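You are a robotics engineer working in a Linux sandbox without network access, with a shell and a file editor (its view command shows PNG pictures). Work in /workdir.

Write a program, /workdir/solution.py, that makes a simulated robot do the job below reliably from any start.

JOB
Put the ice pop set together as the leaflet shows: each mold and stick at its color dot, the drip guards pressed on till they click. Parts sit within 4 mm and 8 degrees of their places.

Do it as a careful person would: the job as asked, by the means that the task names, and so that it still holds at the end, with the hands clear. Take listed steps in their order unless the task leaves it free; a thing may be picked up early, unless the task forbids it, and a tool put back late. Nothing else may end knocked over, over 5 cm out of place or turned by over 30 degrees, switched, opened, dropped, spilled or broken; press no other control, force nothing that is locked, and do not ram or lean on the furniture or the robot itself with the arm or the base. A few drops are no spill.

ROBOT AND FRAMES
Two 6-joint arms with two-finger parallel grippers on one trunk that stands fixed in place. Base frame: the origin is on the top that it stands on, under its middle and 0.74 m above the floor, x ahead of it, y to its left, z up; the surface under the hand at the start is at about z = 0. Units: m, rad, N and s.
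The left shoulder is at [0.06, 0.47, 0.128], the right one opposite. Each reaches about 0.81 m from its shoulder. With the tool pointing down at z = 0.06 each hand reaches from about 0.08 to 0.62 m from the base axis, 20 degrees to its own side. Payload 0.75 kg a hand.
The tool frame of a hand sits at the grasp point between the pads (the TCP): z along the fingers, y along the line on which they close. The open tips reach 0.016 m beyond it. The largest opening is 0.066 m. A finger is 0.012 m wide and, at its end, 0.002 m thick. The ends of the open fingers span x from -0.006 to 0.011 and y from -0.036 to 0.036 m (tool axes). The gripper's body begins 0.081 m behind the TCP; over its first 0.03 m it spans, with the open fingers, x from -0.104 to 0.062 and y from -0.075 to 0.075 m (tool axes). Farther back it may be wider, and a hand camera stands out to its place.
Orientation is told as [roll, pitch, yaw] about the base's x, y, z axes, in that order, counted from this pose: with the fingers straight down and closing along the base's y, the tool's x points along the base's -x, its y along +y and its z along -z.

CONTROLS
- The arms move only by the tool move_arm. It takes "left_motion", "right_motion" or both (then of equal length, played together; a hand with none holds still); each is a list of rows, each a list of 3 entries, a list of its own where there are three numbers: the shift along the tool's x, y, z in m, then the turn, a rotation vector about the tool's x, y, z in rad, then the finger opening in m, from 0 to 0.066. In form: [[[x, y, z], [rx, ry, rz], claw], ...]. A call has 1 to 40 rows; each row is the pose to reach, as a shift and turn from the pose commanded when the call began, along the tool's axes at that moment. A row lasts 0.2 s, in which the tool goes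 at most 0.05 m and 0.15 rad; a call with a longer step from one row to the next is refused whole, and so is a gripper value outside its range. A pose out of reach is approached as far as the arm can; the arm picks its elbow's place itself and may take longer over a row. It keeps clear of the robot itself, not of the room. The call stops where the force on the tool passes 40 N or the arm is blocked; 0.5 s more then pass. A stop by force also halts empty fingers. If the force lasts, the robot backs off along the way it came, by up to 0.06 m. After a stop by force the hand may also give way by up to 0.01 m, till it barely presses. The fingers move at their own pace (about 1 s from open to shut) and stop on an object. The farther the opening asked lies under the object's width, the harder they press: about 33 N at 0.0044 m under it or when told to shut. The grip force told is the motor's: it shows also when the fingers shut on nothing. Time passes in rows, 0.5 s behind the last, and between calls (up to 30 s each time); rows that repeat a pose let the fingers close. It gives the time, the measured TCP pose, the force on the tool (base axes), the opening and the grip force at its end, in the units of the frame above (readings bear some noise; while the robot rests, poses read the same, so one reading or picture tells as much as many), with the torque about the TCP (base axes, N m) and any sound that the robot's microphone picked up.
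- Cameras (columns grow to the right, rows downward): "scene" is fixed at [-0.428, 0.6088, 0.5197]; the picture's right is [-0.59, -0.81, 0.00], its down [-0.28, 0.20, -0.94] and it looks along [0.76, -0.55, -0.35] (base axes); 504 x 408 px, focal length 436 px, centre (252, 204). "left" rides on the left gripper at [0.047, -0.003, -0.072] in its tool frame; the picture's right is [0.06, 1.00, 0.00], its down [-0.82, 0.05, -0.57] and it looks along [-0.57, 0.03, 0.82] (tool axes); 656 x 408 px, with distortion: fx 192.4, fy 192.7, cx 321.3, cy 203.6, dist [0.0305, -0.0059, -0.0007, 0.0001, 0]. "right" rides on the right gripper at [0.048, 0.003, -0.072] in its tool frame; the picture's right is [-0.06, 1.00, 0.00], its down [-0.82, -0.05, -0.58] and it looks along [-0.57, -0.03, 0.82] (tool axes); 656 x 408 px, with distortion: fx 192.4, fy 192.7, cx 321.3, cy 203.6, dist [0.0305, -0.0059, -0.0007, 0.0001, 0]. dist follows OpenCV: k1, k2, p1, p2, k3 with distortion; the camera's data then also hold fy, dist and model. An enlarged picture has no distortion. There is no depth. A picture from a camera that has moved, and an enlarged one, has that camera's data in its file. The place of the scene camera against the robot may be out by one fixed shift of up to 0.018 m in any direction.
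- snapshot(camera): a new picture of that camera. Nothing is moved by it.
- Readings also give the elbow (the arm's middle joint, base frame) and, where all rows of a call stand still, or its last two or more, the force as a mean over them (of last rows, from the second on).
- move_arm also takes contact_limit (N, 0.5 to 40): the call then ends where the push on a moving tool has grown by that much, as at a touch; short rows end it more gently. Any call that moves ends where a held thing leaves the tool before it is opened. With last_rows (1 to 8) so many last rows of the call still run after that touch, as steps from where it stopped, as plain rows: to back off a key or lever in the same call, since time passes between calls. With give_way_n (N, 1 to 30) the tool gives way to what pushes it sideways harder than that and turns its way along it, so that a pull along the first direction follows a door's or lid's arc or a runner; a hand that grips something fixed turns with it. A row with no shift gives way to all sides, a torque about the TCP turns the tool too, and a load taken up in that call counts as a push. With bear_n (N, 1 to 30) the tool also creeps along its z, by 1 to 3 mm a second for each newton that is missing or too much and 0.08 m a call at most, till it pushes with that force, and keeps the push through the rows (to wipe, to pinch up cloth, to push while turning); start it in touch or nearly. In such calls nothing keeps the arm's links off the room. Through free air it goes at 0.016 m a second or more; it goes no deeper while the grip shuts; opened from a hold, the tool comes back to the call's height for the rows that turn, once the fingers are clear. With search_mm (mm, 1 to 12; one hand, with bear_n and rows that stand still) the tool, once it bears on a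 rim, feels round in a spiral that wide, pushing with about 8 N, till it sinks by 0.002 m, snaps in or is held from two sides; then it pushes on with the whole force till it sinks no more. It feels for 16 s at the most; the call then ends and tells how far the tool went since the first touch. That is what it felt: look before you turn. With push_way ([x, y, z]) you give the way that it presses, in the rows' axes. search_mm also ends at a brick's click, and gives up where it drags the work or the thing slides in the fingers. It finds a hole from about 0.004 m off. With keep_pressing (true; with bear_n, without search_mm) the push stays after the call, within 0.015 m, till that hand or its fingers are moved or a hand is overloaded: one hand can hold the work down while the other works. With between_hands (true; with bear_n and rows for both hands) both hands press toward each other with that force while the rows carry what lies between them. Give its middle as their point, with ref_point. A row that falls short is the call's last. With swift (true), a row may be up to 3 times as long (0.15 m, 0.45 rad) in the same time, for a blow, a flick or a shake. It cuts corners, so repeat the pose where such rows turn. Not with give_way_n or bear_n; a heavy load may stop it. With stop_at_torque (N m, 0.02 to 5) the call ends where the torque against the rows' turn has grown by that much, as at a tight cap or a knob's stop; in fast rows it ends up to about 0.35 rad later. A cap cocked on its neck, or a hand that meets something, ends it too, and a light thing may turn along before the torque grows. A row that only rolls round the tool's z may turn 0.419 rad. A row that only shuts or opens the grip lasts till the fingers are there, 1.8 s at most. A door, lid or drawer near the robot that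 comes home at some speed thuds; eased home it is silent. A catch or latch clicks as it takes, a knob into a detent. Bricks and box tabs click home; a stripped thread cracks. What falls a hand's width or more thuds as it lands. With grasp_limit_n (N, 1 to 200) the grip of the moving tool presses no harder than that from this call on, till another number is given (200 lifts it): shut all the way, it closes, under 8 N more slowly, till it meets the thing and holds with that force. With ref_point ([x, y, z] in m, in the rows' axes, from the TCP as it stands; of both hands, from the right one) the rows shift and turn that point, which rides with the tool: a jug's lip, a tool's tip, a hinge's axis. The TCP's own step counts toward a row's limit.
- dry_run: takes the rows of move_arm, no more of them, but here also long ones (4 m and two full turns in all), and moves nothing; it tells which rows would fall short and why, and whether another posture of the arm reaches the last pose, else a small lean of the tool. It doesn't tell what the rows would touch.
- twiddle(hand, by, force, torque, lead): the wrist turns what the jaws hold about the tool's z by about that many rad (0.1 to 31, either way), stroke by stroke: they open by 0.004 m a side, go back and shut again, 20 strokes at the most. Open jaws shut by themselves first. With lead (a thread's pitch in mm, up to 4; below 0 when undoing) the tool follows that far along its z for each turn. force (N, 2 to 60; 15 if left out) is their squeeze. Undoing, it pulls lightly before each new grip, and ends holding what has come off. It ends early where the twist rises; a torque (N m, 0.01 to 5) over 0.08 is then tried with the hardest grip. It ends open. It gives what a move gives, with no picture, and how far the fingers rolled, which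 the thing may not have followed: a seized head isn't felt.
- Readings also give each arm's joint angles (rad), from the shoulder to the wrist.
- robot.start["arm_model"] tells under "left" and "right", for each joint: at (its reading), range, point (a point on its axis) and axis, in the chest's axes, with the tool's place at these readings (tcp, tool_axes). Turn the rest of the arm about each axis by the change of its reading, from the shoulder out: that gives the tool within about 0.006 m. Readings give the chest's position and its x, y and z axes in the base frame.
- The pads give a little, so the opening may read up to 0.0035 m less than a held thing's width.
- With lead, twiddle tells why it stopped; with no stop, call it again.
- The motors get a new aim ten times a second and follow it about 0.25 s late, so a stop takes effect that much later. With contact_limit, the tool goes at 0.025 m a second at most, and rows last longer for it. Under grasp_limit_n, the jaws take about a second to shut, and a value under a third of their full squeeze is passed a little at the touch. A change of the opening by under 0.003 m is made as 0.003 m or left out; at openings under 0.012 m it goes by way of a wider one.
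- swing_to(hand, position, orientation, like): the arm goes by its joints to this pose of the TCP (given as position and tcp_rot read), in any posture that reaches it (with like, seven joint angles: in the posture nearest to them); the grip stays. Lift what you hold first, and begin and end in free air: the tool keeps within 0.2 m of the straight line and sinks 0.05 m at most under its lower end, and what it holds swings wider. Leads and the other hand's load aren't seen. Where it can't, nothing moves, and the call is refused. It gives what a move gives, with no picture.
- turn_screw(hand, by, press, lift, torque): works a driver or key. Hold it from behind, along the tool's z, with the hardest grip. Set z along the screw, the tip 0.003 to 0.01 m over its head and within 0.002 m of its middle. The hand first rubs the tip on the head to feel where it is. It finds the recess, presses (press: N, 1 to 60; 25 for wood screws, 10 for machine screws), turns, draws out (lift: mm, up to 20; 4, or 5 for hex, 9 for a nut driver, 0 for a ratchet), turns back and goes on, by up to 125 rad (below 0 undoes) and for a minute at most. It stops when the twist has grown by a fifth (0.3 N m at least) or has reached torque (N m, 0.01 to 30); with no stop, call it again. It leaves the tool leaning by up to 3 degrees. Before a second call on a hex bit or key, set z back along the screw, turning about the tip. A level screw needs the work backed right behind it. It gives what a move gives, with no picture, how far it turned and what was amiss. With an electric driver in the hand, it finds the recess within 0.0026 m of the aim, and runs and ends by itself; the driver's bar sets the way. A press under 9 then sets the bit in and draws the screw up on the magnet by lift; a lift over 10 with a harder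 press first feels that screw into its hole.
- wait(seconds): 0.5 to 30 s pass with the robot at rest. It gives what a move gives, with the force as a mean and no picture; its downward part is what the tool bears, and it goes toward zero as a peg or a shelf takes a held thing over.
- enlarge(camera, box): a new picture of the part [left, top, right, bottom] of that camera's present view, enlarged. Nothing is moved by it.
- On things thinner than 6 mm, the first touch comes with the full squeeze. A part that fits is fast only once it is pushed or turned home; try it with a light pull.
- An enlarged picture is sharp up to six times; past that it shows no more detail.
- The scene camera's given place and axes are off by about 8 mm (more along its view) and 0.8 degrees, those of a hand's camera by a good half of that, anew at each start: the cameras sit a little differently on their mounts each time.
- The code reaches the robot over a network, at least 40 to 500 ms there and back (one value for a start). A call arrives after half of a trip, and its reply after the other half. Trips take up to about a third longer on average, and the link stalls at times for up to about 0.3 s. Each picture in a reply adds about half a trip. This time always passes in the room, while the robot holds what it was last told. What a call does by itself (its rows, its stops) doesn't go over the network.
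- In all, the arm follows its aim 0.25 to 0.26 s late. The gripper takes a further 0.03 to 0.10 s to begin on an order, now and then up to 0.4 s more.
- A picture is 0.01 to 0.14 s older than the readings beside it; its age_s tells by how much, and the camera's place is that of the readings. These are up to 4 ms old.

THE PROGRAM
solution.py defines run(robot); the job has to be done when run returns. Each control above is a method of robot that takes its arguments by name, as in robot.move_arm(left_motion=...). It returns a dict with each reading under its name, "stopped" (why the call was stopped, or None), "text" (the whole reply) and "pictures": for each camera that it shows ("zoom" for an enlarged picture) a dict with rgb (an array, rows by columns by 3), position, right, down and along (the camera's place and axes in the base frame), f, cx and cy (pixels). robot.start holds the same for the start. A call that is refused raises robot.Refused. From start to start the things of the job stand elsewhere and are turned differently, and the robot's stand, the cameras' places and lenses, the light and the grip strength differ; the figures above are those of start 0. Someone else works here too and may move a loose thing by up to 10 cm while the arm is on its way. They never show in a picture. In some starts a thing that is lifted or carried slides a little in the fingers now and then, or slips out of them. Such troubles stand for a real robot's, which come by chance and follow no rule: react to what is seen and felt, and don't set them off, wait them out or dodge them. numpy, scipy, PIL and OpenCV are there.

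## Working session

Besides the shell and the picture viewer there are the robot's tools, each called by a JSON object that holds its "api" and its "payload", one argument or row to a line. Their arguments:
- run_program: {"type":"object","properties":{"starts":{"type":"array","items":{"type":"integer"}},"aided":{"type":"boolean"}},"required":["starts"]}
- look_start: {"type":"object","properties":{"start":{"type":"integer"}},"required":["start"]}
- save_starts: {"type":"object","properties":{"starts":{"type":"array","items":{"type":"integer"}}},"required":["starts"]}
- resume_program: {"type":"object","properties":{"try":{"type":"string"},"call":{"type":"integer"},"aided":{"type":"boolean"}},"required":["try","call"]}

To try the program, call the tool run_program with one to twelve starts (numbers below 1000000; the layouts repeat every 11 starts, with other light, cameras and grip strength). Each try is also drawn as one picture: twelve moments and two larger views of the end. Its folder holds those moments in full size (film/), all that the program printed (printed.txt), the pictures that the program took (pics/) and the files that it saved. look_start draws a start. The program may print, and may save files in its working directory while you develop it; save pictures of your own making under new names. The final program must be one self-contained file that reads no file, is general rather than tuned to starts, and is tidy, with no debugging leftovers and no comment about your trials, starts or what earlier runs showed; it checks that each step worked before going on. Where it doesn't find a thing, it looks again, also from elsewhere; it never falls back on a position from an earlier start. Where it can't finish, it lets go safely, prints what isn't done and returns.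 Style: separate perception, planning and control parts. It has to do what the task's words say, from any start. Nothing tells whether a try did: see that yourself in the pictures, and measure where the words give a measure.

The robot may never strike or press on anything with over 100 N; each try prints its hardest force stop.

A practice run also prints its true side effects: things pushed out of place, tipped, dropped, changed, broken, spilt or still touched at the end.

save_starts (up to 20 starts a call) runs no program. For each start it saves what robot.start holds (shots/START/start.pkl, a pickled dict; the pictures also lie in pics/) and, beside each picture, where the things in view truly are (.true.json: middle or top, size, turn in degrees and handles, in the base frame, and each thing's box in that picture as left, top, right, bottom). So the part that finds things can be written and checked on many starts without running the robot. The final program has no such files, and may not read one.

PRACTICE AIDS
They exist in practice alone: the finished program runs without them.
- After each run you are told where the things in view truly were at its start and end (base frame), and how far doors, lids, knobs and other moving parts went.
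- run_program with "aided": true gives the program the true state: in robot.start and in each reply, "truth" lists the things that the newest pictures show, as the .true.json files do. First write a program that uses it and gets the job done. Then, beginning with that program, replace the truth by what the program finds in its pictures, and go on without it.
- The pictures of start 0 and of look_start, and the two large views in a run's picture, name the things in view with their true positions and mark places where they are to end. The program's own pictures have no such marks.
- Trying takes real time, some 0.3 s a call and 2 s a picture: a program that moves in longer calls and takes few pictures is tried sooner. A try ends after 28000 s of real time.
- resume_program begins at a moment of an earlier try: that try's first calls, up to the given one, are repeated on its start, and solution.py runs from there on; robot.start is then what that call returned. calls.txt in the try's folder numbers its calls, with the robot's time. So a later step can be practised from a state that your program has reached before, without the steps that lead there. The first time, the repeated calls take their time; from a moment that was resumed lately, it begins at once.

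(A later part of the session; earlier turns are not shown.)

```bash
cd /workdir; cat src/h_control.py src/e_scene.py
```

```text
# ---------------------------------------------------------------------------------------------------------------------
# Control
# ---------------------------------------------------------------------------------------------------------------------


class Trouble(Exception):
    """A step did not work out."""


class NoWay(Trouble):
    """An arm cannot get to a posture."""


class Play:
    """Learns how far each joint's aim has to lead the joint, against its sag and against its friction.

    A joint's lead is: a local bias + a constant + sag * load + heading * (friction + growth * |load|).
    """

    def __init__(self, side):
        self.side = side
        self.terms = np.zeros((6, 5))
        self.terms[:, 1:] = 1e-3 * np.array([(0, 0, 2.7, 0), (-3, -3.4, 9, 1.4), (-4, 0, 5.5, 0),
                                             (0, -13, 1.5, 0), (0, -2, 2, 0), (0, 0, 3, 0)])
        spread = np.array([[1, 2, 0, 1, 0], [3, 5, 1, 4, 0.6], [2, 5, 1, 3, 0.6],
                           [1, 2, 2, 1, 0], [2, 3, 2, 2, 0], [1, 2, 0, 2, 0]]) * 1e-3
        self.doubt = spread[:, :, None] ** 2 * np.eye(5)
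        self.noise = np.array([0.7, 1.5, 1.5, 1, 1.5, 1]) * 1e-3

    def factors(self, joints, heading):
        load = gravity_load(self.side, joints)
        return np.stack(np.broadcast_arrays(1.0, 1.0, load, heading, heading * np.abs(load)), -1)

    def lead(self, joints, heading):
        return (self.factors(joints, heading) * self.terms).sum(-1)

    def learn(self, joints, heading, miss, travel):
        """Takes in by how much the joints missed their goal at the end of a move."""
        fading = np.exp(-travel / 0.5)
        self.terms[:, 0] *= fading
        self.doubt[:, 0, :] *= fading
        self.doubt[:, :, 0] *= fading
        self.doubt[:, 0, 0] += self.noise ** 2 * (2 * (1 - fading ** 2) + 0.3)
        factors = self.factors(joints, heading)
        for joint in np.flatnonzero(heading):
            link = self.doubt[joint] @ factors[joint]
            expected = factors[joint] @ link + self.noise[joint] ** 2
            gain = link / max(expected, miss[joint] ** 2 / 6)
            self.terms[joint] += gain * miss[joint]
            self.doubt[joint] -= np.outer(gain, link)


class Link:
    """The calls to the robot and its newest readings."""

    def __init__(self, robot):
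        self.robot, self.readings = robot, robot.start

    def call(self, name, **arguments):
        reply = getattr(self.robot, name)(**arguments)
        if "left_position" in reply:
            self.readings = reply
        return reply


class Arm:
    """Moves one arm by its joint angles as they read."""
    STIFFNESS = np.array([300, 400, 300, 80, 90, 50])

    def __init__(self, link, side):
        self.link, self.side, self.play = link, side, Play(side)
        mount = invert(self.read_pose()) @ camera_pose(link.readings["pictures"][side])
        self.calibration = Calibration(side, mount, Palette())
        self.opening, self.aim, self.heading, self.snaps = WIDEST, None, np.zeros(6), 0
        self.record = Record()

    def read(self, name):
        return np.array(self.link.readings[f"{self.side}_{name}"])

    def read_pose(self):
        return make_pose(Rotation.from_euler("xyz", self.read("tcp_rot")).as_matrix(), self.read("position")) @ POINTING_DOWN

    def joints(self):
        """The joint readings, which are rounded, refined by the reading of the tool's pose."""
        joints = self.read("joint angles")[[0, 1, 3, 4, 5, 6]] * JOINT_SIGNS[self.side]
        read, tool, weights = self.read_pose(), tool_pose(self.side, joints), np.array([5, 5, 5, 1, 1, 1])
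        motion = jacobian(self.side, joints) * weights[:, None]
        miss = np.r_[read[:3, 3] - tool[:3, 3], to_twist(read @ invert(tool))[3:]] * weights
        return joints + np.linalg.solve(motion.T @ motion + np.eye(6), motion.T @ miss)

    def tool(self):
        return self.calibration.tool(self.joints())

    def anchor(self):
        """Sets the commanded pose, from which all rows count, to a known one that holds the arm where it is."""
        joints = self.joints()
        self.aim, self.heading = tool_pose(self.side, joints + self.play.lead(joints, 0)), np.zeros(6)
        angles = Rotation.from_matrix((self.aim @ POINTING_DOWN)[:3, :3]).as_euler("xyz")
        try:
            self.link.call("swing_to", hand=self.side, position=self.aim[:3, 3].tolist(), orientation=angles.tolist(),
                           like=self.read("joint angles").tolist())
        except self.link.robot.Refused:
            self.aim = self.read_pose()

    def send(self, aims):
        """Plays a row for each of these joint aims."""
        if self.aim is None:
            self.anchor()
        poses = [self.aim]
        for pose in tool_pose(self.side, aims):
            distance, angle = apart(poses[-1], pose)
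            count = 1 + int(max(distance / 0.047, angle / 0.14))
            poses.extend(blend(poses[-1], pose, np.arange(1, count + 1) / count))
        for first in range(1, len(poses), 40):
            twists = to_twist(invert(self.aim) @ np.array(poses[first:first + 40]))
            rows = [[twist[:3].tolist(), twist[3:].tolist(), self.opening] for twist in twists]
            reply = self.link.call("move_arm", **{f"{self.side}_motion": rows})
            self.aim = self.aim @ from_twist(twists[-1])
            self.snaps += any(sound in str(reply.get("heard")) for sound in ("snap", "click"))
            if reply["stopped"] or "short by" in reply["text"]:
                self.aim = None
                raise Trouble(f"the {self.side} arm stopped: {reply['stopped'] or 'out of reach'}")

    def follow(self, path, step=0.035, free=True, onward=False):
        """Follows joint angles, about a step a row, to a halt.

        In free air it learns from how it ends. If it is to go onward, the aims stay against the joints' friction.
        """
        start = self.joints()
        path = np.vstack([start, path])
        tools = tool_pose(self.side, path)
        distance, angle = apart(tools[:-1], tools[1:])
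        progress = np.concatenate([[0], np.cumsum(np.maximum(distance / step, angle / min(0.125, 6 * step)) + 1e-9)])
        pace = np.cumsum([0.6] + [1] * int(progress[-1]) + [0.5, 0.15])
        goals = np.stack([np.interp(pace / pace[-1] * progress[-1], progress, angles) for angles in path.T], -1)
        goals, here, headings = np.vstack([goals] + 2 * [goals[-1]]), start, [self.heading]
        for goal in goals:
            moves = np.abs(goal - here) > 4e-4
            headings.append(np.where(moves, np.sign(goal - here), headings[-1]))
            here = np.where(moves, goal, here)
        aims = goals + self.play.lead(goals, np.array(headings[1:]))
        try:
            self.send(aims if onward else np.vstack([aims, goals[-1] + self.play.lead(goals[-1], 0)]))
        except Trouble:
            self.record.barred.append(goals[min(np.argmin(length(goals - self.joints())) + 2, len(goals) - 1)])
            raise
        self.heading = headings[-1] * onward
        if free:
            self.play.learn(goals[-1], headings[-1], goals[-1] - self.joints(), length(goals[-1] - start))

    def glide(self, tool, step=0.008, free=True, onward=True):
        """Takes the tool straight to a pose."""
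        distance, angle = apart(self.tool(), tool)
        path = self.calibration.joints(blend(self.tool(), tool, np.linspace(0, 1, 2 + int(max(distance / 0.005, angle / 0.03)))))
        if joint_room(path).min() < -0.02 or np.abs(np.diff(path, axis=0)).max() > 0.3:
            raise Trouble(f"the {self.side} arm cannot reach that far")
        self.follow(path[1:], step, free, onward)

    def line_up(self, tool, point):
        """Takes the tool down to just over a pose, till a point of its frame is well in line."""
        for gap in (HOVER, 0.01, 0.007, 0.005, 0.0038, 0.0028):
            self.glide(shift(z=gap) @ tool)
            if gap < 0.006 and length((place_points(self.tool(), point[None]) - place_points(tool, point[None]))[0, :2]) < 0.45 * MM:
                break

    def lower(self, tool, depth):
        """Takes the tool down the last stretch to a pose; it must not lag behind."""
        for height in sorted({max(depth - 0.005, 0), max(depth - 0.015, 0), 0}, reverse=True):
            self.glide(shift(z=height) @ tool, step=0.004, free=False)
            if self.tool()[Z, 3] - tool[Z, 3] - height > 0.003:
                raise Trouble("the part does not go in")

    def press(self, most):
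        """Presses the fingertips straight down, harder and harder, till something snaps; tells whether it did."""
        joints, snaps = self.joints(), self.snaps
        tips = (tool_pose(self.side, joints) @ TIPS)[:3, 3]
        leverage, aim = jacobian(self.side, joints, tips)[:3].T, joints + self.play.lead(joints, self.heading)
        push = np.zeros(3)
        while self.snaps == snaps and self.read("wrist_force")[Z] < most and push[Z] > -2 * most:
            drift = (tool_pose(self.side, self.joints()) @ TIPS)[:3, 3] - tips
            push -= (*np.clip(500 * drift[:2], -2, 2), np.clip(0.4 * (most - self.read("wrist_force")[Z]), 1.5, 8))
            self.send(np.array([aim + leverage @ push / self.STIFFNESS] * 2))
        return self.snaps > snaps

    def grip(self, opening):
        self.opening = float(opening)
        self.link.call("move_arm", **{f"{self.side}_motion": [[[0, 0, 0], [0, 0, 0], self.opening]]})

    def look(self, box=NEAR_BOX):
        reply = self.link.call("enlarge", camera=self.side, box=list(box))
        return View(reply["pictures"]["zoom"], self.calibration, self.joints(), float(self.read("opening")))


class Arms:
    """Both arms: one is out at a time, while the other waits at its home."""

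    def __init__(self, robot):
        link = Link(robot)
        self.by_side = {side: Arm(link, side) for side in SIDES}
        self.scene, self.carried = Scene(), None
        self.planner = Planner(self.scene, {arm.side: arm.calibration for arm in self}, {arm.side: arm.record for arm in self})

    def __iter__(self):
        return iter(self.by_side.values())

    def other(self, arm):
        return next(other for other in self if other is not arm)

    def holds(self, arm):
        return self.carried is not None and self.carried.side == arm.side

    def move(self, arm, joints, opening=WIDEST):
        """Takes an arm to a posture, clear of everything; empty fingers open as told."""
        if self.holds(arm):
            part = self.carried.part
            load = Part(part.shape, part.colour, invert(self.carried.grasp)).spheres()
            spheres = np.vstack([hand_spheres(self.carried.width), load])
        else:
            spheres, arm.opening = hand_spheres(opening), opening
        around = self.planner.surroundings(arm.side, other_joints=self.other(arm).joints())
        path = around.route(arm.joints(), joints, spheres) if joint_room(joints) > 0 else None
        if path is None:
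            arm.record.unreached.append(joints)
            raise NoWay(f"the {arm.side} arm has no free way")
        arm.follow(path)

    def park(self, arm):
        if np.abs(arm.joints() - self.planner.homes[arm.side]).max() > 0.1:
            self.move(arm, self.planner.homes[arm.side])

    def go(self, arm, joints, opening=WIDEST):
        self.park(self.other(arm))
        self.move(arm, joints, opening)

    def go_to_any(self, arm, postures):
        """Takes an arm to the first of these postures that it can get to; tells whether there was one."""
        for _ in range(4):
            if len(postures):
                try:
                    self.go(arm, postures[0])
                    return True
                except NoWay:
                    postures = postures[np.abs(postures - postures[0])[:, :3].max(1) > 0.4]
        return False
CELL = 0.005
CELLS = np.stack(np.meshgrid(np.arange(-0.5, 0.9, CELL), np.arange(-0.9, 0.9, CELL), 0.0, indexing="ij"), -1)[:, :, 0]
FARTHEST = 0.6
TALLEST = 0.27


def without_specks(mask, size):
    """The part of a mask of cells that a disc of this size can sweep."""
    disc = cv2.getStructuringElement(cv2.MORPH_ELLIPSE, (round(size / CELL) | 1,) * 2)
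    return cv2.morphologyEx(mask.astype(np.uint8), cv2.MORPH_OPEN, disc) > 0


def signed_distance(mask):
    return CELL * (ndimage.distance_transform_edt(~mask) - ndimage.distance_transform_edt(mask))


def large_patches(mask, area):
    patches, count = ndimage.label(mask)
    return [patches == index for index in 1 + np.flatnonzero(np.bincount(patches.ravel())[1:] * CELL ** 2 > area)]


def cells_under(blocks, margin):
    under = np.zeros(CELLS.shape[:2], bool)
    for block in blocks:
        near = length(CELLS[..., :2] - block.pose[:2, 3]) < length(block.half) + margin
        under[near] |= block.distance(CELLS[near] + (0, 0, block.pose[Z, 3])) < margin
    return under


def cells_shown(view, cells):
    return view.locate(cells)[2] & (length(cells - view.camera[:3, 3]) < FARTHEST)


class Ground:
    """A map of the table: how far it reaches, where it is bare, where boards lie and where something tall may stand."""

    def __init__(self, views, parts):
        labels = np.array([labels_at(view, unexplained(view, parts), CELLS) * cells_shown(view, CELLS) for view in views])
        seen, table, wood = (labels > DARK).sum(0), (labels == TABLE).sum(0), (labels == WOOD).sum(0)
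        feet = cells_under([block for block in FIXED_BLOCKS if block.pose[Z, 3] < 0.05], 0.0)
        surely = np.any([feet] + large_patches(without_specks(table > 0.6 * seen, 0.03), 0.015), 0)
        top, whole = np.zeros((2, *feet.shape), np.uint8)
        outline = cv2.convexHull(np.argwhere(surely.T).astype(np.int32))
        cv2.fillConvexPoly(top, outline, 1)
        cv2.fillConvexPoly(whole, cv2.boxPoints(cv2.minAreaRect(outline)).round().astype(np.int32), 1)
        self.inward = -signed_distance(top > 0)
        bare, wooden = (table > 0.3 * seen) & (self.inward > 0), (wood > 0.3 * seen) & (self.inward > 0)
        self.boards = [block for patch in large_patches(without_specks(wooden, 0.01), 0.012) for block in self.board(patch)]
        known = bare | wooden | cells_under([block for part in parts for block in part.blocks()] + self.boards, 0.008)
        self.bare = signed_distance(~bare | cells_under(self.boards, 0.0) | feet)
        self.tall = signed_distance(without_specks(~known & (whole > 0) & (signed_distance(feet) > 0.03), 0.035)) - 0.01
        self.open = ~without_specks(~known, 0.13) & (self.inward > 0) & ~feet

    @staticmethod
    def board(patch):
        """The blocks of the board that a wooden patch of cells shows."""
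        centre, size, angle = cv2.minAreaRect(CELLS[patch][:, :2].astype(np.float32))
        pose, half = shift(*centre) @ turn(Z, (angle + 90 * (size[X] > size[Y])) * DEG), np.sort(size) / 2
        holders = MOLD_HOLDERS if length(half - MOLD_BOARD_HALF) < min(0.02, length(half - STICK_BOARD_HALF)) else []
        return [Block(pose, (*half, BOARD_TOP), 0.01)] + [Block(pose @ holder, MOLD_HOLDER_HALF) for holder in holders]

    def gaps(self, points):
        """How far the points are from anything tall and from walls, which may stand a little beyond the table."""
        index = np.clip(((points[..., :2] - CELLS[0, 0, :2]) / CELL + 0.5).astype(int), 0, np.array(CELLS.shape[:2]) - 1)
        row, column = index[..., 0], index[..., 1]
        return np.minimum(self.inward[row, column] + 0.07, np.maximum(self.tall[row, column], points[..., Z] - TALLEST))


class Scene:
    """What is known of the table and of the parts on it."""

    def __init__(self):
        self.parts, self.dots, self.clicked = [], (), set()
        self.ground, self.first_seen, self.riders = None, [], []

    @property
    def stand(self):
        return next((part for part in self.parts if part.shape is STAND), None)

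    def others(self, *parts):
        return [part for part in self.parts if part not in parts]

    def blocks(self, *without):
        """The obstacles on the table; a stick that was first seen upright stands in a holder."""
        holders = [Block(shift(*part.pose[:2, 3], STICK_HOLDER_HALF[Z]) @ turn(Z, heading_of(part.pose)), STICK_HOLDER_HALF)
                   for part in self.first_seen if in_holder(part.shape, part.pose)]
        return self.ground.boards + holders + [block for part in self.others(*without) for block in part.blocks()]

    def colour(self, shape, slot):
        return WHITE if shape is GUARD else self.dots[slot]

    def missing(self, shape):
        """The colours of the parts of this shape whose place is not known."""
        colours = [self.colour(shape, slot) for slot in range(len(self.dots))]
        for part in self.parts:
            if part.shape is shape:
                colours.remove(part.colour)
        return colours

    def seated(self, shape, slot):
        """The part of this shape that sits at a slot, if any does."""
        return next((part for part in self.parts if part.shape is shape and (part.slot == slot or shape is STAND)), None)

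    def seat(self, shape, slot):
        """The pose that a part is to have at a slot, or None while its base is not there."""
        base = self.seated(STEPS[shape].base, slot)
        return None if base is None else base.pose @ seat_on_base(shape, slot)

    def open_seats(self, shape):
        """For each slot that is ready for a part of this shape: the pose that it is to have."""
        return {slot: self.seat(shape, slot) for slot in range(len(self.dots))
                if self.seated(STEPS[shape].base, slot) and not self.seated(shape, slot)}

    def borne_by(self, base):
        """The seated parts that rest on a part, directly or not."""
        above = list(STEPS)[[STAND, *STEPS].index(base.shape):]
        return [part for part in self.parts
                if part.slot is not None and part.shape in above and (part.slot == base.slot or base.shape is STAND)]

    def move(self, part, pose):
        """Takes in a new pose of a part. What is fixed stays level, and what it bears moves along."""
        change = (levelled(pose, part.pose[Z, 3]) if part.fixed else pose) @ invert(part.pose)
        for moved in [part] + self.borne_by(part):
            moved.pose = change @ moved.pose

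    def forget(self, part):
        borne = self.borne_by(part)
        if part.shape is STAND:
            self.riders = [replace(rider, pose=invert(part.pose) @ rider.pose) for rider in borne]
        self.parts = self.others(part, *borne)

    def add(self, part):
        """Takes in a part; if it is where it belongs, it counts as seated from now on."""
        part.slot = None
        if part.shape is STAND:
            part.pose = levelled(part.pose, STAND.half[Z])
            self.parts += [replace(rider, pose=part.pose @ rider.pose) for rider in self.riders]
        else:
            for slot, seat in self.open_seats(part.shape).items():
                if part.colour == self.colour(part.shape, slot) and sits(part.pose, seat, 4 * MM, 6 * DEG):
                    part.slot, part.pose = slot, levelled(part.pose, seat[Z, 3])
        self.parts.append(part)

    def supports(self, shape, near=(0, 0), within=np.inf):
        """The points on which a part of this shape may rest."""
        points = [CELLS[self.ground.open]]
        if shape is not STAND:
            points += [CELLS[cells_under([block], 0.0) & self.ground.open] + (0, 0, block.pose[Z, 3] + block.half[Z])
                       for block in self.blocks() if block.pose[Z, Z] > 0.99]
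            points += [seat[:3, 3] + rounded_outline(0.001, 0.001, 0.001, -shape.half[Z]) for seat in self.open_seats(shape).values()]
        points = np.vstack(points)
        return points[length(points[:, :2] - near[:2]) < within]

    def free_spots(self, near, count):
        """Bare places with room round them, the nearest first."""
        spots = CELLS[(self.ground.bare > 0.045) & ~cells_under(self.blocks(), 0.055)]
        spots, chosen = spots[np.argsort(length(spots - near))], []
        while len(spots) and len(chosen) < count:
            chosen.append(spots[0])
            spots = spots[length(spots - spots[0]) > 0.06]
        return np.reshape(chosen, (-1, 3))


def sits(pose, seat, distance, angle):
    """Whether a part is this near to a pose, either way round."""
    distances, angles = apart(pose, seat @ turn(Z, np.array([0, np.pi])))
    return distances[0] < distance and angles.min() < angle
```

```bash
cd /workdir; cat src/d_perception.py
```

```text
# ---------------------------------------------------------------------------------------------------------------------
# Perception
# ---------------------------------------------------------------------------------------------------------------------

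NEAR_BOX, WIDE_BOX = (130, 0, 526, 246), (60, 0, 596, 333)
UNSEEN, DARK, OTHER, TABLE, WOOD, WHITE, RED, ORANGE, GREEN, BLUE = range(10)
UNDECIDED = 0.58
VIEW_PLAY = 0.5 * MM
TINTS = {RED: (1.3, -0.05), ORANGE: (0.55, -0.85), GREEN: (-0.55, -0.7), BLUE: (-0.55, 0.45)}
COLOUR_NAMES = {RED: "red", ORANGE: "orange", GREEN: "green", BLUE: "blue"}


def tints(rgb, blur=1.0):
    """For each pixel the logarithms of red over green and of blue over green, and of the brightest of the three."""
    logs = np.log(cv2.GaussianBlur(rgb, (0, 0), blur).astype(np.float32) + 8)
    return logs[..., ::2] - logs[..., 1:2], logs.max(-1)


class Palette:
    """The tint of the table in one camera, as its views show it, and that of white things, which follows from it."""
    USUAL_TABLE = (-0.085, -0.075)
    BETWEEN_ARMS = np.stack(combinations(np.arange(-0.05, 0.45, 0.005), np.arange(-0.5, 0.5, 0.005), [0.0]), -1)

    def __init__(self, views=()):
        samples = [[self.USUAL_TABLE] * 20]
        for view in views:
            row, column, shown = view.locate(self.BETWEEN_ARMS)
            samples.append(tints(view.rgb)[0][row[shown], column[shown]])
        red, blue = np.vstack(samples).T
        greenish, steps = (red + blue < -0.06) & (np.abs(red - blue) < 0.25), np.arange(-0.5, 0.5, 0.01)
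        counts = cv2.GaussianBlur(np.histogram2d(red[greenish], blue[greenish], bins=steps)[0], (0, 0), 2.5)
        self.table = steps[list(np.unravel_index(counts.argmax(), counts.shape))] + 0.005
        self.white = (self.table[0] - self.table[1] + 0.03) * np.array([0.5, -0.5])

    def labels(self, rgb):
        tint, light = tints(rgb)
        red, blue = np.moveaxis(tint - np.float32(self.white), -1, 0)
        smooth = cv2.blur(tint, (3, 3))
        # Lamps and shadows shift a tint between warm and cool, but hardly between green and magenta.
        metric = np.array([[1 / 0.2, 1 / 0.07], [-1 / 0.2, 1 / 0.07]], np.float32)
        from_table, from_white = [length((smooth - np.float32(centre)) @ metric) for centre in (self.table, self.white)]
        greenish = (from_table < from_white) & (from_table < 2.6)
        beige = (smooth - np.float32(self.table)) @ np.float32([1, -1]) > 0.18
        reddest_wood = 0.57 - 0.31 * np.exp(np.minimum(light - 5.55, 0) / 0.45)
        rules = {DARK: light < np.log(np.where(red > 0.3, 50, 36)), RED: (red > 0.35) & (blue > 0.1 - 0.68 * red),
                 GREEN: (red < -0.2) & (blue < -0.3), BLUE: (red < 0.05) & (blue > np.maximum(0.18, red + 0.43)),
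                 ORANGE: (red > reddest_wood) & (blue < -0.4 * red), WOOD: (red > 0.06) & (blue < -0.22) & (red - blue > 0.34),
                 TABLE: greenish & ~beige, WHITE: ~greenish & (from_white < 2.4)}
        return np.select(list(rules.values()), list(rules), OTHER).astype(np.uint8)

    def purity(self, rgb, colour):
        """How much of a colour these pixels have: about 1 on a part of that colour, about 0 on grey."""
        logs, usual = np.log(rgb + np.float32(8)), np.array(TINTS[colour])
        return (logs[..., ::2] - logs[..., 1:2] - self.white) @ usual / (usual @ usual)


def camera_pose(picture):
    axes = Rotation.from_matrix(np.column_stack([picture["right"], picture["down"], picture["along"]]))
    return make_pose(axes.as_matrix(), picture["position"])


class View:
    """An enlarged, hence undistorted, picture of a hand's camera."""

    def __init__(self, picture, calibration, joints, opening):
        self.rgb, self.calibration, self.joints, self.opening = picture["rgb"], calibration, joints, opening
        self.focal, self.centre = picture["f"], np.array([picture["cx"], picture["cy"]]) - 0.5
        self.row_stress = 0.0  # how much more the edges along the picture's rows count
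        self.update()

    def update(self, finger_margin=1.5 * MM):
        """Takes the camera's place, and where the fingers hide the scene, from the present calibration."""
        self.camera = self.calibration.camera(self.joints)
        self.labels = self.calibration.palette.labels(self.rgb)
        self.mask([finger_corners(self.opening, sign) for sign in (-1, 1)], finger_margin)

    def mask(self, fingers, margin):
        self.free = np.ones(self.rgb.shape[:2], np.uint8)
        for corners in [box_surface(HAND_BOXES[0], 1.0), *fingers]:
            seen = place_points(invert(self.calibration.eye), corners)
            seen = (seen[:, None] + margin * np.array([(1, 1, 0), (1, -1, 0), (-1, 1, 0), (-1, -1, 0)])).reshape(-1, 3)
            cv2.fillConvexPoly(self.free, cv2.convexHull(self.pixels(seen).round().astype(np.int32)), 0)
        self.free[:3], self.free[-3:], self.free[:, :3], self.free[:, -3:] = 0, 0, 0, 0

    def between_fingers(self):
        """The same view for a held part, of which the fingers hide nothing, and whose slides show across the rows."""
        view = copy(self)
        view.row_stress = 1.0
        view.mask([], 0.0)
        return view

    def pixels(self, seen):
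        """Where points in the camera's frame fall in the picture."""
        return self.focal * seen[..., :2] / np.maximum(seen[..., 2:], 0.004) + self.centre

    def locate(self, points):
        """Row and column of points of the base frame, and whether the picture shows that place."""
        back = invert(self.camera)
        x, y, z = (back[:3, :3] @ points.reshape(-1, 3).T + back[:3, 3:]).astype(np.float32).reshape(3, *points.shape[:-1])
        scale = np.float32(self.focal) / np.maximum(z, 0.004)
        row = np.clip(y * scale + np.float32(self.centre[Y] + 0.5), 0, self.free.shape[0] - 1).astype(np.int32)
        column = np.clip(x * scale + np.float32(self.centre[X] + 0.5), 0, self.free.shape[1] - 1).astype(np.int32)
        return row, column, (self.free[row, column] > 0) & (z > 0.02)

    def profiles(self, pixels, normals, offsets):
        """The picture's colours across edges, smoothed along them."""
        along = normals[:, None, ::-1] * (1, -1)
        across = pixels[:, None] + offsets[..., None] * normals[:, None]
        return sum(cv2.remap(self.rgb, (across + step * along).astype(np.float32), None, cv2.INTER_LINEAR,
                             borderMode=cv2.BORDER_REPLICATE).astype(np.float32) for step in (-1.5, -0.5, 0.5, 1.5)) / 4


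@dataclass
class Fit:
    pose: np.ndarray
    quality: float = 0.0  # the share of the expected edges that were found; middling where few are expected
    support: float = 0.0  # their number
    information: np.ndarray = None  # how firmly they fix the pose
    filled: float = 0.0  # how well the part's colour fills it
    agreement: float = 0.0  # that, less how far the colour runs on round it
    covered: float = 0.0  # how much of the patch of that colour it covers


@dataclass
class Edges:
    """Expected edges: how they move (pixels) with the pose and with the view, and the strength at offsets across each."""
    motion: np.ndarray
    offsets: np.ndarray
    strength: np.ndarray
    fitting: np.ndarray  # how well the colour inside suits the part
    weights: np.ndarray
    scale: np.ndarray


def hidden(eye, points, parts):
    """Which of the points lie behind one of the parts."""
    behind = np.zeros(len(points), bool)
    for part in parts:
        back = invert(part.pose)
        behind |= part.shape.hides(place_points(back, eye[None])[0], place_points(back, points))
    return behind


def in_holder(shape, pose):
    return shape is STICK and pose[Z, Z] > 0.9 and pose[Z, 3] < 0.075


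def measure_edges(view, shape, colour, pose, frame, reach, hiders):
    to_camera = invert(view.camera) @ pose
    indices, outline = shape.edges_seen(invert(to_camera)[:3, 3])
    points = place_points(pose, shape.points[indices])
    shown = view.locate(points)[2] & ((points[:, Z] > 2 * STICK_HOLDER_HALF[Z] + 0.004) | (not in_holder(shape, pose)))
    shown[shown] = ~hidden(view.camera[:3, 3], points[shown], hiders)
    if shown.sum() < 4:
        return None
    indices, outline, points = indices[shown], outline[shown], points[shown]
    seen = place_points(to_camera, shape.points[indices])
    pixels, scale = view.pixels(seen), view.focal / seen[:, Z]
    along = (view.pixels(seen + 1e-4 * shape.directions[indices] @ to_camera[:3, :3].T) - pixels) / 1e-4
    normals = unit(along)[:, ::-1] * (1, -1)
    outward = view.pixels(seen + 1e-4 * (shape.first + shape.second)[indices] @ to_camera[:3, :3].T) - pixels
    normals[(normals * outward).sum(1) < 0] *= -1
    offsets = np.linspace(-1, 1, 41) * np.maximum(reach * scale, 4.0)[:, None]
    half_step = np.maximum(0.8, 0.5 * (offsets[:, 1:2] - offsets[:, :1]))
    outer, inner = view.profiles(pixels, normals, offsets + half_step), view.profiles(pixels, normals, offsets - half_step)
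    change, fitting = np.log((outer + 20) / (inner + 20)), np.ones_like(offsets)
    if colour in TINTS:
        inside, outside = [view.calibration.palette.purity(side[outline], colour) for side in (inner, outer)]
        fitting[outline] = np.clip(0.5 + 8 * (inside - outside), 0.15, 1)
    light = change.mean(-1)
    strength = np.hypot(light, 1.5 * length(change - light[..., None]))
    push = np.column_stack([normals, -(normals * seen[:, :2]).sum(1) / seen[:, Z]]) * scale[:, None]
    push = push @ (invert(view.camera) @ frame)[:3, :3]
    motion = np.hstack([push, np.cross(place_points(invert(frame), points), push), normals * scale[:, None]])
    weights = shape.lengths[indices] * length(along) / scale / (2.5 * MM)
    weights *= 1 + view.row_stress * normals[:, Y] ** 2
    return Edges(motion, offsets, strength, fitting, weights * np.where(outline | (shape.kinds[indices] == MARK), 1, 0.3), scale)


def edge_peaks(edges):
    """Places and merits (0 to 1) of the strength's peaks across each edge."""
    before, at, after = edges.strength[:, :-2], edges.strength[:, 1:-1], edges.strength[:, 2:]
    step = edges.offsets[:, 1:2] - edges.offsets[:, :1]
    places = edges.offsets[:, 1:-1] + step * np.clip(0.5 * (before - after) / np.minimum(before - 2 * at + after, -1e-6), -1, 1)
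    merits = np.clip((at - 0.025) / 0.1, 0, 1) * (at / (at.max(1, keepdims=True) + 1e-6)) ** 0.3
    return places, merits * edges.fitting[:, 1:-1] * ((at > before) & (at >= after))


def search_twist(edges, spread, random):
    """Samples its way to the twist that lays the most edges on peaks; for starts too rough to refine."""
    merits = np.pad(edge_peaks(edges)[1], ((0, 0), (1, 1)))
    motion = edges.motion[:, :6] / (edges.offsets[:, 1:2] - edges.offsets[:, :1])
    mean, covariance, rows = np.zeros(6), np.diag(np.square(spread)), np.arange(len(motion))
    for width in (5, 3.5, 2.5, 1.8, 1.3, 1):
        nearness = np.exp(-0.5 * ((np.arange(41)[:, None] - np.arange(41)) / width) ** 2)
        reward = np.pad((merits[:, :, None] * nearness).max(1), ((0, 0), (1, 1)), constant_values=0.1)
        samples = random.multivariate_normal(mean, covariance, 400, method="eigh")
        columns = np.clip(samples @ motion.T + 21.5, 0, 42).astype(int)
        scores = reward[rows, columns] @ edges.weights / edges.weights.sum() - 0.004 * np.square(samples / spread).sum(1)
        best = samples[np.argsort(-scores)[:30]]
        mean, covariance = best.mean(0), 1.3 * np.cov(best.T) + 0.1 * covariance
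    return mean


def fit_edges(shape, colour, pose, views, spread, frame, reach, hiders):
    """Lays a shape on the edges in the views. It may shift and turn by about `spread` along the axes of `frame`.

    Several views need not agree exactly: each may also shift a little in its own plane.
    """
    frame = shift(*pose[:3, 3]) if frame is None else frame
    spread = np.r_[spread, np.full(2 * len(views), VIEW_PLAY if len(views) > 1 else 1e-6)]
    start, state, random = invert(frame) @ pose, np.zeros(len(spread)), np.random.default_rng(0)
    reaches = [reach * 0.5 ** step for step in range(6) if reach * 0.5 ** step > 2 * MM] + [2 * MM, 1 * MM]
    for stage, reach in enumerate(reaches):
        moved, found = frame @ from_twist(state[:6]), []
        for index, (view, play) in enumerate(zip(views, state[6:].reshape(-1, 2))):
            edges = measure_edges(view, shape, colour, shift(*view.camera[:3, :2] @ play) @ moved @ start,
                                  make_pose(frame[:3, :3], moved[:3, 3]), reach, hiders)
            if edges is not None:
                edges.motion = np.hstack([edges.motion[:, :6], np.kron(np.eye(len(views))[index], edges.motion[:, 6:])])
                found.append(vars(edges).values())
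        if not found:
            return Fit(pose, UNDECIDED)
        edges, before = Edges(*map(np.concatenate, zip(*found))), state
        if stage == 0 and reach > 3 * MM:
            state = np.r_[search_twist(edges, spread[:6], random), state[6:]]
        places, merits = edge_peaks(edges)
        finest = np.hypot(0.45, 0.15 * MM * edges.scale)
        for share in (0.2, 0.14, 0.1, 0.1, 0, 0, 0) if stage == len(reaches) - 1 else (0.2, 0.15, 0.1, 0.1):
            width = np.maximum(share * reach * edges.scale, finest)
            misses = places - (edges.motion @ (state - before))[:, None]
            likely = merits * np.exp(-0.5 * (misses / width[:, None]) ** 2)
            trust = edges.weights / (likely.sum(1) + 0.1) / width ** 2
            information = 0.25 * (edges.motion.T * trust * likely.sum(1)) @ edges.motion
            pull = 0.25 * edges.motion.T @ (trust * (likely * misses).sum(1)) - state / spread ** 2
            state = state + np.linalg.solve(information + np.diag(spread ** -2.0), pull)
    hits = np.minimum(3 * merits, 1) * np.exp(-0.5 * (misses / (1.5 * finest[:, None])) ** 4)
    support = hits.max(1) @ edges.weights
    return Fit(frame @ from_twist(state[:6]) @ start, (support + 6 * UNDECIDED) / (edges.weights.sum() + 6), support,
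               information[:6, :6])


def labels_at(view, labels, points):
    row, column, shown = view.locate(points)
    return labels[row, column] * shown


def covered_by(view, pose, pieces):
    """The pixels that convex pieces in this pose cover."""
    covered = np.zeros_like(view.labels)
    for corners in pieces:
        seen = place_points(invert(view.camera) @ pose, corners)
        if seen[:, Z].min() > 0.01:
            outline = cv2.convexHull(view.pixels(seen).round().astype(np.int32))
            cv2.fillConvexPoly(covered, outline, 1)
            cv2.polylines(covered, [outline], True, 1, 3)
    return covered > 0


def unexplained(view, known, colour=None):
    """The view's labels without what the known parts cover; the given colour stays where they have another."""
    labels = view.labels.copy()
    for part in known:
        labels[covered_by(view, part.pose, part.shape.pieces) & ((labels != colour) | (part.colour == colour))] = UNSEEN
        if part.shape is STAND:
            labels[covered_by(view, part.pose, DOTS)] = UNSEEN
    return labels


class Finder:
    """Looks for a part of one shape and colour: first where the colour agrees in all views, then by its edges."""

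    def __init__(self, shape, colour, views, known=()):
        self.shape, self.colour, self.views, self.known = shape, colour, views, known
        self.labels = [unexplained(view, known, colour) for view in views]
        self.around = rounded_outline(shape.half[X] + 0.012, shape.half[Y] + 0.012, 0.012, 0, 2)
        self.weights = np.array([0, 0.1, 0.7, 1, 1, 1] + [0.5] * 4, np.float32)
        self.weights[colour] = 1
        self.patches = []

    def share(self, points, doubt=0.3, hope=0.0):
        """The share of each row of points that has the colour, over all views and a fraction of one that is assumed."""
        count = np.full(points.shape[:-2], points.shape[-2])
        hits, total = hope * count, (hope + doubt) * count
        for view, labels in zip(self.views, self.labels):
            found = labels_at(view, labels, points)
            hits, total = hits + (found == self.colour).sum(-1), total + self.weights[found].sum(-1)
        return hits / total

    def agreement(self, poses, count=None):
        """How well the colour fills the part in these poses and ends round it."""
        halo = 0.7 if self.colour == WHITE else 0.2
        return self.share(place_points(poses, self.shape.filling[:count])) - halo * self.share(place_points(poses, self.around))

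    def sample_patches(self, spot):
        """Samples, in each view, the rays of the patch of the colour that lies most nearly on a spot."""
        steps = np.linspace(-1, 1, 81) * (length(self.shape.half) + 0.012)
        plane = np.stack(np.meshgrid(steps, steps, [0.0]), -1)[:, :, 0]
        off_centre, random, self.patches = length(plane) / steps[-1], np.random.default_rng(0), []
        for view, labels in zip(self.views, self.labels):
            eye = view.camera[:3, 3]
            points = spot + plane @ Rotation.align_vectors([spot - eye], [[0, 0, 1]])[0].as_matrix().T
            coloured = (labels_at(view, labels, points) == self.colour) & (off_centre < 1)
            patches, count = ndimage.label(coloured)
            if count:
                sizes = np.bincount(patches.ravel(), np.exp(-4 * off_centre.ravel() ** 2))[1:]
                chosen = points[np.isin(patches, 1 + np.flatnonzero(sizes > 0.3 * sizes.max()))]
                self.patches.append((eye, random.permutation(chosen)[:300] - eye))

    def coverage(self, poses, count=None):
        """The share of the patches that the part covers in these poses."""
        back = invert(poses.reshape(-1, 4, 4))
        met = [self.shape.met_by(place_points(back, eye[None])[:, 0], rays[:count] @ np.swapaxes(back[:, :3, :3], 1, 2))
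               for eye, rays in self.patches]
        return (np.hstack(met).mean(1) if met else np.ones(len(back))).reshape(poses.shape[:-2])

    def clashes(self, poses):
        """Whether the part, in these poses, takes up room that a known part has."""
        points = place_points(poses, self.shape.filling[:16])
        inside = np.zeros(points.shape[:-1], bool)
        for part in self.known:
            near = length(poses[..., :3, 3] - part.pose[:3, 3]) < length(part.shape.half)
            if self.shape is not STICK or part.shape is STICK or not part.fixed:
                for block in part.blocks():
                    inside[near] |= block.distance(points[near].reshape(-1, 3)).reshape(-1, 16) < 0
        return inside.mean(-1) > 0.55

    def guesses(self, supports, count, yaw_step):
        """Poses at rest on these points that agree with the colour, the best first."""
        random, poses = np.random.default_rng(0), []
        for axis, angle in RESTS[self.shape]:
            rest = self.shape.resting(turn(axis, angle * DEG))
            middle = place_points(rest, self.shape.filling).mean(0)
            centres = supports + (0, 0, middle[Z])
            centres = random.permutation(centres[self.share(centres[:, None]) > 0.4])[:count * 8 // len(RESTS[self.shape])]
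            yaws = np.arange(0, 360 if angle % 180 or self.shape is STAND else 180, yaw_step) * DEG
            poses.append((shift(*centres.T)[:, None] @ turn(Z, yaws) @ shift(*-middle) @ rest).reshape(-1, 4, 4))
        poses = np.concatenate(poses)
        scores = self.agreement(poses, 16)
        scores[scores > 0.35] *= ~self.clashes(poses[scores > 0.35])
        order = np.argsort(-scores)
        return poses[order[scores[order] > 0.35]]

    def spots(self, supports):
        """The places where such a part may lie, the likeliest first."""
        centres, spots = self.guesses(supports, 200, 30)[:, :3, 3], []
        while len(centres):
            spots.append(centres[0])
            centres = centres[length(centres[:, :2] - centres[0, :2]) > 0.7 * length(self.shape.half[:2]) + 0.015]
        return spots

    def polish(self, pose):
        """Samples its way to the nearby pose that agrees best with the colour."""
        spread = np.array([0.005, 0.005, 0.003, 0.1, 0.1, 0.15]) * (1, 1, *[self.shape is not STAND] * 3, 1) + 1e-6
        random, mean, width, frame = np.random.default_rng(0), np.zeros(6), spread, shift(*pose[:3, 3])
        for _ in range(5):
            twists = random.normal(mean, width, (120, 6))
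            poses = frame @ from_twist(twists) @ invert(frame) @ pose
            sunk = np.maximum(-place_points(poses, self.shape.filling)[..., Z].min(1), 0)
            scores = self.agreement(poses) + self.coverage(poses) - 0.003 * np.square(twists / spread).sum(1) - 10 * sunk
            best = twists[np.argsort(-scores)[:15]]
            mean, width = best.mean(0), 0.8 * best.std(0) + 0.3 * width
        return frame @ from_twist(mean) @ invert(frame) @ pose

    def fit(self, pose, spread=(0.004, 0.004, 0.004, 0.1, 0.1, 0.1), frame=None, reach=5 * MM):
        """Lays the part on its edges near a pose."""
        fit = fit_edges(self.shape, self.colour, pose, self.views, spread, frame, reach, self.known)
        fit.filled, fit.agreement = self.share(place_points(fit.pose, self.shape.filling), 0.01, 0.03), self.agreement(fit.pose)
        fit.covered = float(self.coverage(fit.pose))
        return fit

    def best_fit(self, pose, spread, frame=None):
        """The better of a fit that stays near a pose and one that looks farther."""
        return max((self.fit(pose, spread, frame, reach) for reach in (2 * MM, 5 * MM)), key=lambda fit: fit.quality)

    def identify(self, supports, spot):
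        """The best fit, in whatever way of lying, near a spot."""
        self.sample_patches(spot)
        near = length(supports[:, :2] - spot[:2]) < 0.02 + 0.2 * length(self.shape.half)
        poses, fits = self.guesses(supports[near], 150, 15)[:6000], [Fit(shift(*spot))]
        poses = poses[np.argsort(-self.agreement(poses, 16) - self.coverage(poses, 30))]
        while len(poses) and len(fits) < (5 if self.shape is STAND else 20):
            fits.append(self.fit(self.polish(poses[0])))
            alike = np.einsum("ji,nji->ni", poses[0, :3, :3], poses[:, :3, :3])
            poses = poses[(alike[:, Z] < 0.93) | ((alike[:, X] if self.shape is STAND else np.abs(alike[:, X])) < 0.9)]
        random = np.random.default_rng(0)
        middle, heights = shift(*self.shape.pieces[0].mean(0)), np.unique(supports[near, Z].round(3))

        def merit(fit):
            afloat = np.abs(place_points(fit.pose, self.shape.corners)[:, Z].min() - heights).min(initial=1)
            return (fit.quality + 0.5 * (fit.agreement + fit.covered) + 0.1 * np.log(fit.support + 1)
                    - np.clip(30 * afloat - 0.08, 0, 0.2))

        for attempt in range(24 if len(fits) > 1 and self.shape is not STAND else 0):
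            fits.sort(key=merit, reverse=True)
            over = middle @ turn(Y, np.pi * (attempt % 4 == 0)) @ invert(middle)
            fits.append(self.fit(fits[attempt % 3].pose @ over @ from_twist(random.normal(0, [0.002] * 3 + [0.12] * 3))))
        return max(fits, key=merit)


def sight_stand(view, guess):
    """The stand in a view whose camera may be some centimetres and degrees from where it is thought to be."""
    finder = Finder(STAND, WHITE, [view])
    fits = [finder.fit(guess @ turn(Z, flip), [0.008] * 3 + [0.04] * 3, view.camera, reach)
            for flip in (0, np.pi) for reach in (0.03, 0.015, 0.006)]
    return finder.fit(max(fits, key=lambda fit: fit.quality).pose, [0.01] * 3 + [0.1] * 3, reach=2 * MM)


def seek_stand(view, supports):
    """The stand anywhere on these points, in one view."""
    finder = Finder(STAND, WHITE, [view])
    fits = [sight_stand(view, finder.identify(supports, spot).pose) for spot in finder.spots(supports)[:2]]
    return max(fits, key=lambda fit: fit.quality, default=Fit(None))


def refit(part, view, known):
    """A part that should be within some millimetres of its pose."""
    finder, flat = Finder(part.shape, part.colour, [view], known), part.shape.settled(part.pose)
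    if part.fixed:
        return finder.best_fit(part.pose, (0.003, 0.003, 0.0005, 0.004, 0.004, 0.03))
    if flat is None or part.shape is STICK:
        return finder.best_fit(part.pose, (0.003, 0.003, 0.002, 0.04, 0.04, 0.05))
    return finder.best_fit(flat, (0.003, 0.003, 0.002, 1e-4, 1e-4, 0.05))


def follow_blade(view, stick, pads):
    """A held stick's pose, turned about its handle till it ends where its colour is seen to end; else None."""
    to_camera, flat = invert(view.camera), np.abs(pads[:3, Y] @ stick.pose[:3, :3]) < 0.7
    handle, blade = place_points(stick.pose, STICK.pieces[0] * flat), STICK.pieces[1] * flat
    rows = view.pixels(place_points(to_camera, handle))[:, Y]
    way = np.sign(view.pixels((to_camera @ stick.pose @ shift(z=-STICK.half[Z]))[:3, 3])[Y] - rows.mean())
    pivot = make_pose(pads[:3, :3], handle[np.argmax(way * rows)])
    poses = pivot @ turn(Y, np.arange(-45, 45, 0.15) * DEG) @ invert(pivot) @ stick.pose
    tips = blade[np.argmax(way * view.pixels(place_points(to_camera @ poses, blade))[..., Y] - 1e4 * (blade[:, Z] > 0), 1)]
    line = view.pixels(place_points(to_camera @ poses, np.linspace(tips * (1, 1, 0) + (0, 0, 0.013), tips, 80, axis=1)))
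    clear = (way * line[..., Y] > max(way * rows) + 3) & ((line > 0) & (line < np.array(view.free.shape[::-1]) - 1)).all(-1)
    column, row = np.moveaxis(np.where(clear[..., None], line.round(), 0).astype(int), -1, 0)
    coloured = view.calibration.palette.purity(cv2.GaussianBlur(view.rgb, (0, 0), 0.5)[row, column], stick.colour) > 0.25
    reaches = (np.where(coloured, 1, -2) * clear * length(np.gradient(line, axis=1))).sum(1)
    return poses[np.argmax(reaches)] if reaches.max() > 5 else None


def foot_shows(view, part, known):
    """Whether a view shows the lower end of a part."""
    eye, shape = view.camera[:3, 3], part.shape
    indices = shape.edges_seen(place_points(invert(part.pose), eye[None])[0])[0]
    foot = place_points(part.pose, shape.points[indices[shape.points[indices, Z] < 0.5 * MM - shape.half[Z]]])
    return bool((view.locate(foot)[2] & ~hidden(eye, foot, known)).any())


def lay_in_hand(finder, pose, pads, turned):
    """Lays a held part on its edges. Unless it has turned, its lean between the pads changes only if its foot shows."""
    view, part = finder.views[0], Part(finder.shape, finder.colour, pose)
    foot = foot_shows(view, part, finder.known)
    lean = 0.08 if turned or part.shape is GUARD else 0.01 if foot and part.shape is MOLD else 1e-4
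    fit = finder.best_fit(pose, (0.0015, 0.001, 0.0015, 0.015, lean, 0.015), pads)
    if part.shape is not STICK or not foot:
        return fit
    for _ in range(2):
        pose = follow_blade(view, replace(part, pose=fit.pose), pads)
        if pose is None:
            return Fit(fit.pose)
        tip = (pose @ shift(z=-STICK.half[Z]))[:3, 3]
        x, _, z = (tip - view.camera[:3, 3]) @ pads[:3, :3]
        along_ray = make_pose(pads[:3, :3], tip) @ turn(Y, np.arctan2(x, z))
        fit = finder.best_fit(pose, (0.0003, 0.0007, 0.001, 0.015, 0.02, 0.015), along_ray)
    return fit


def fit_in_hand(view, part, pads, known):
    """A held part. It can only have slid or turned between the pads, and is taken to have done no more than shows."""
    def merit(fit):
        return fit.quality + 0.15 * np.log(fit.support + 1) + 0.1 * fit.filled + 0.7 * fit.covered

    finder = Finder(part.shape, part.colour, [view.between_fingers()], known)
    if part.colour != WHITE:
        finder.sample_patches(pads[:3, 3])
    best, steps = lay_in_hand(finder, part.pose, pads, False), np.arange(-18, 19, 2) * MM
    for turned in (False,) if part.shape is STICK else (False, True):
        if best.quality > 0.9 and best.covered > 0.99:
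            break
        moves = np.column_stack(combinations(steps, steps, np.arange(-96, 97, 6) * DEG if turned else [0.0]))
        poses = pads @ shift(moves[:, 0], 0, moves[:, 1]) @ turn(Y, moves[:, 2]) @ invert(pads) @ part.pose
        scores = finder.share(place_points(poses, part.shape.filling)) + finder.coverage(poses, 60)
        order, fits = np.argsort(5 * length(moves * (1, 1, 0.005)) - scores), []
        while len(order) and len(fits) < 10:
            fits.append(lay_in_hand(finder, poses[order[0]], pads, turned))
            order = order[length((moves[order] - moves[order[0]]) * (1, 1, 0.03)) > 0.0045]
        if max(map(merit, fits)) > merit(best) + 0.08 + 0.06 * turned:
            best = max(fits, key=merit)
    return best
```

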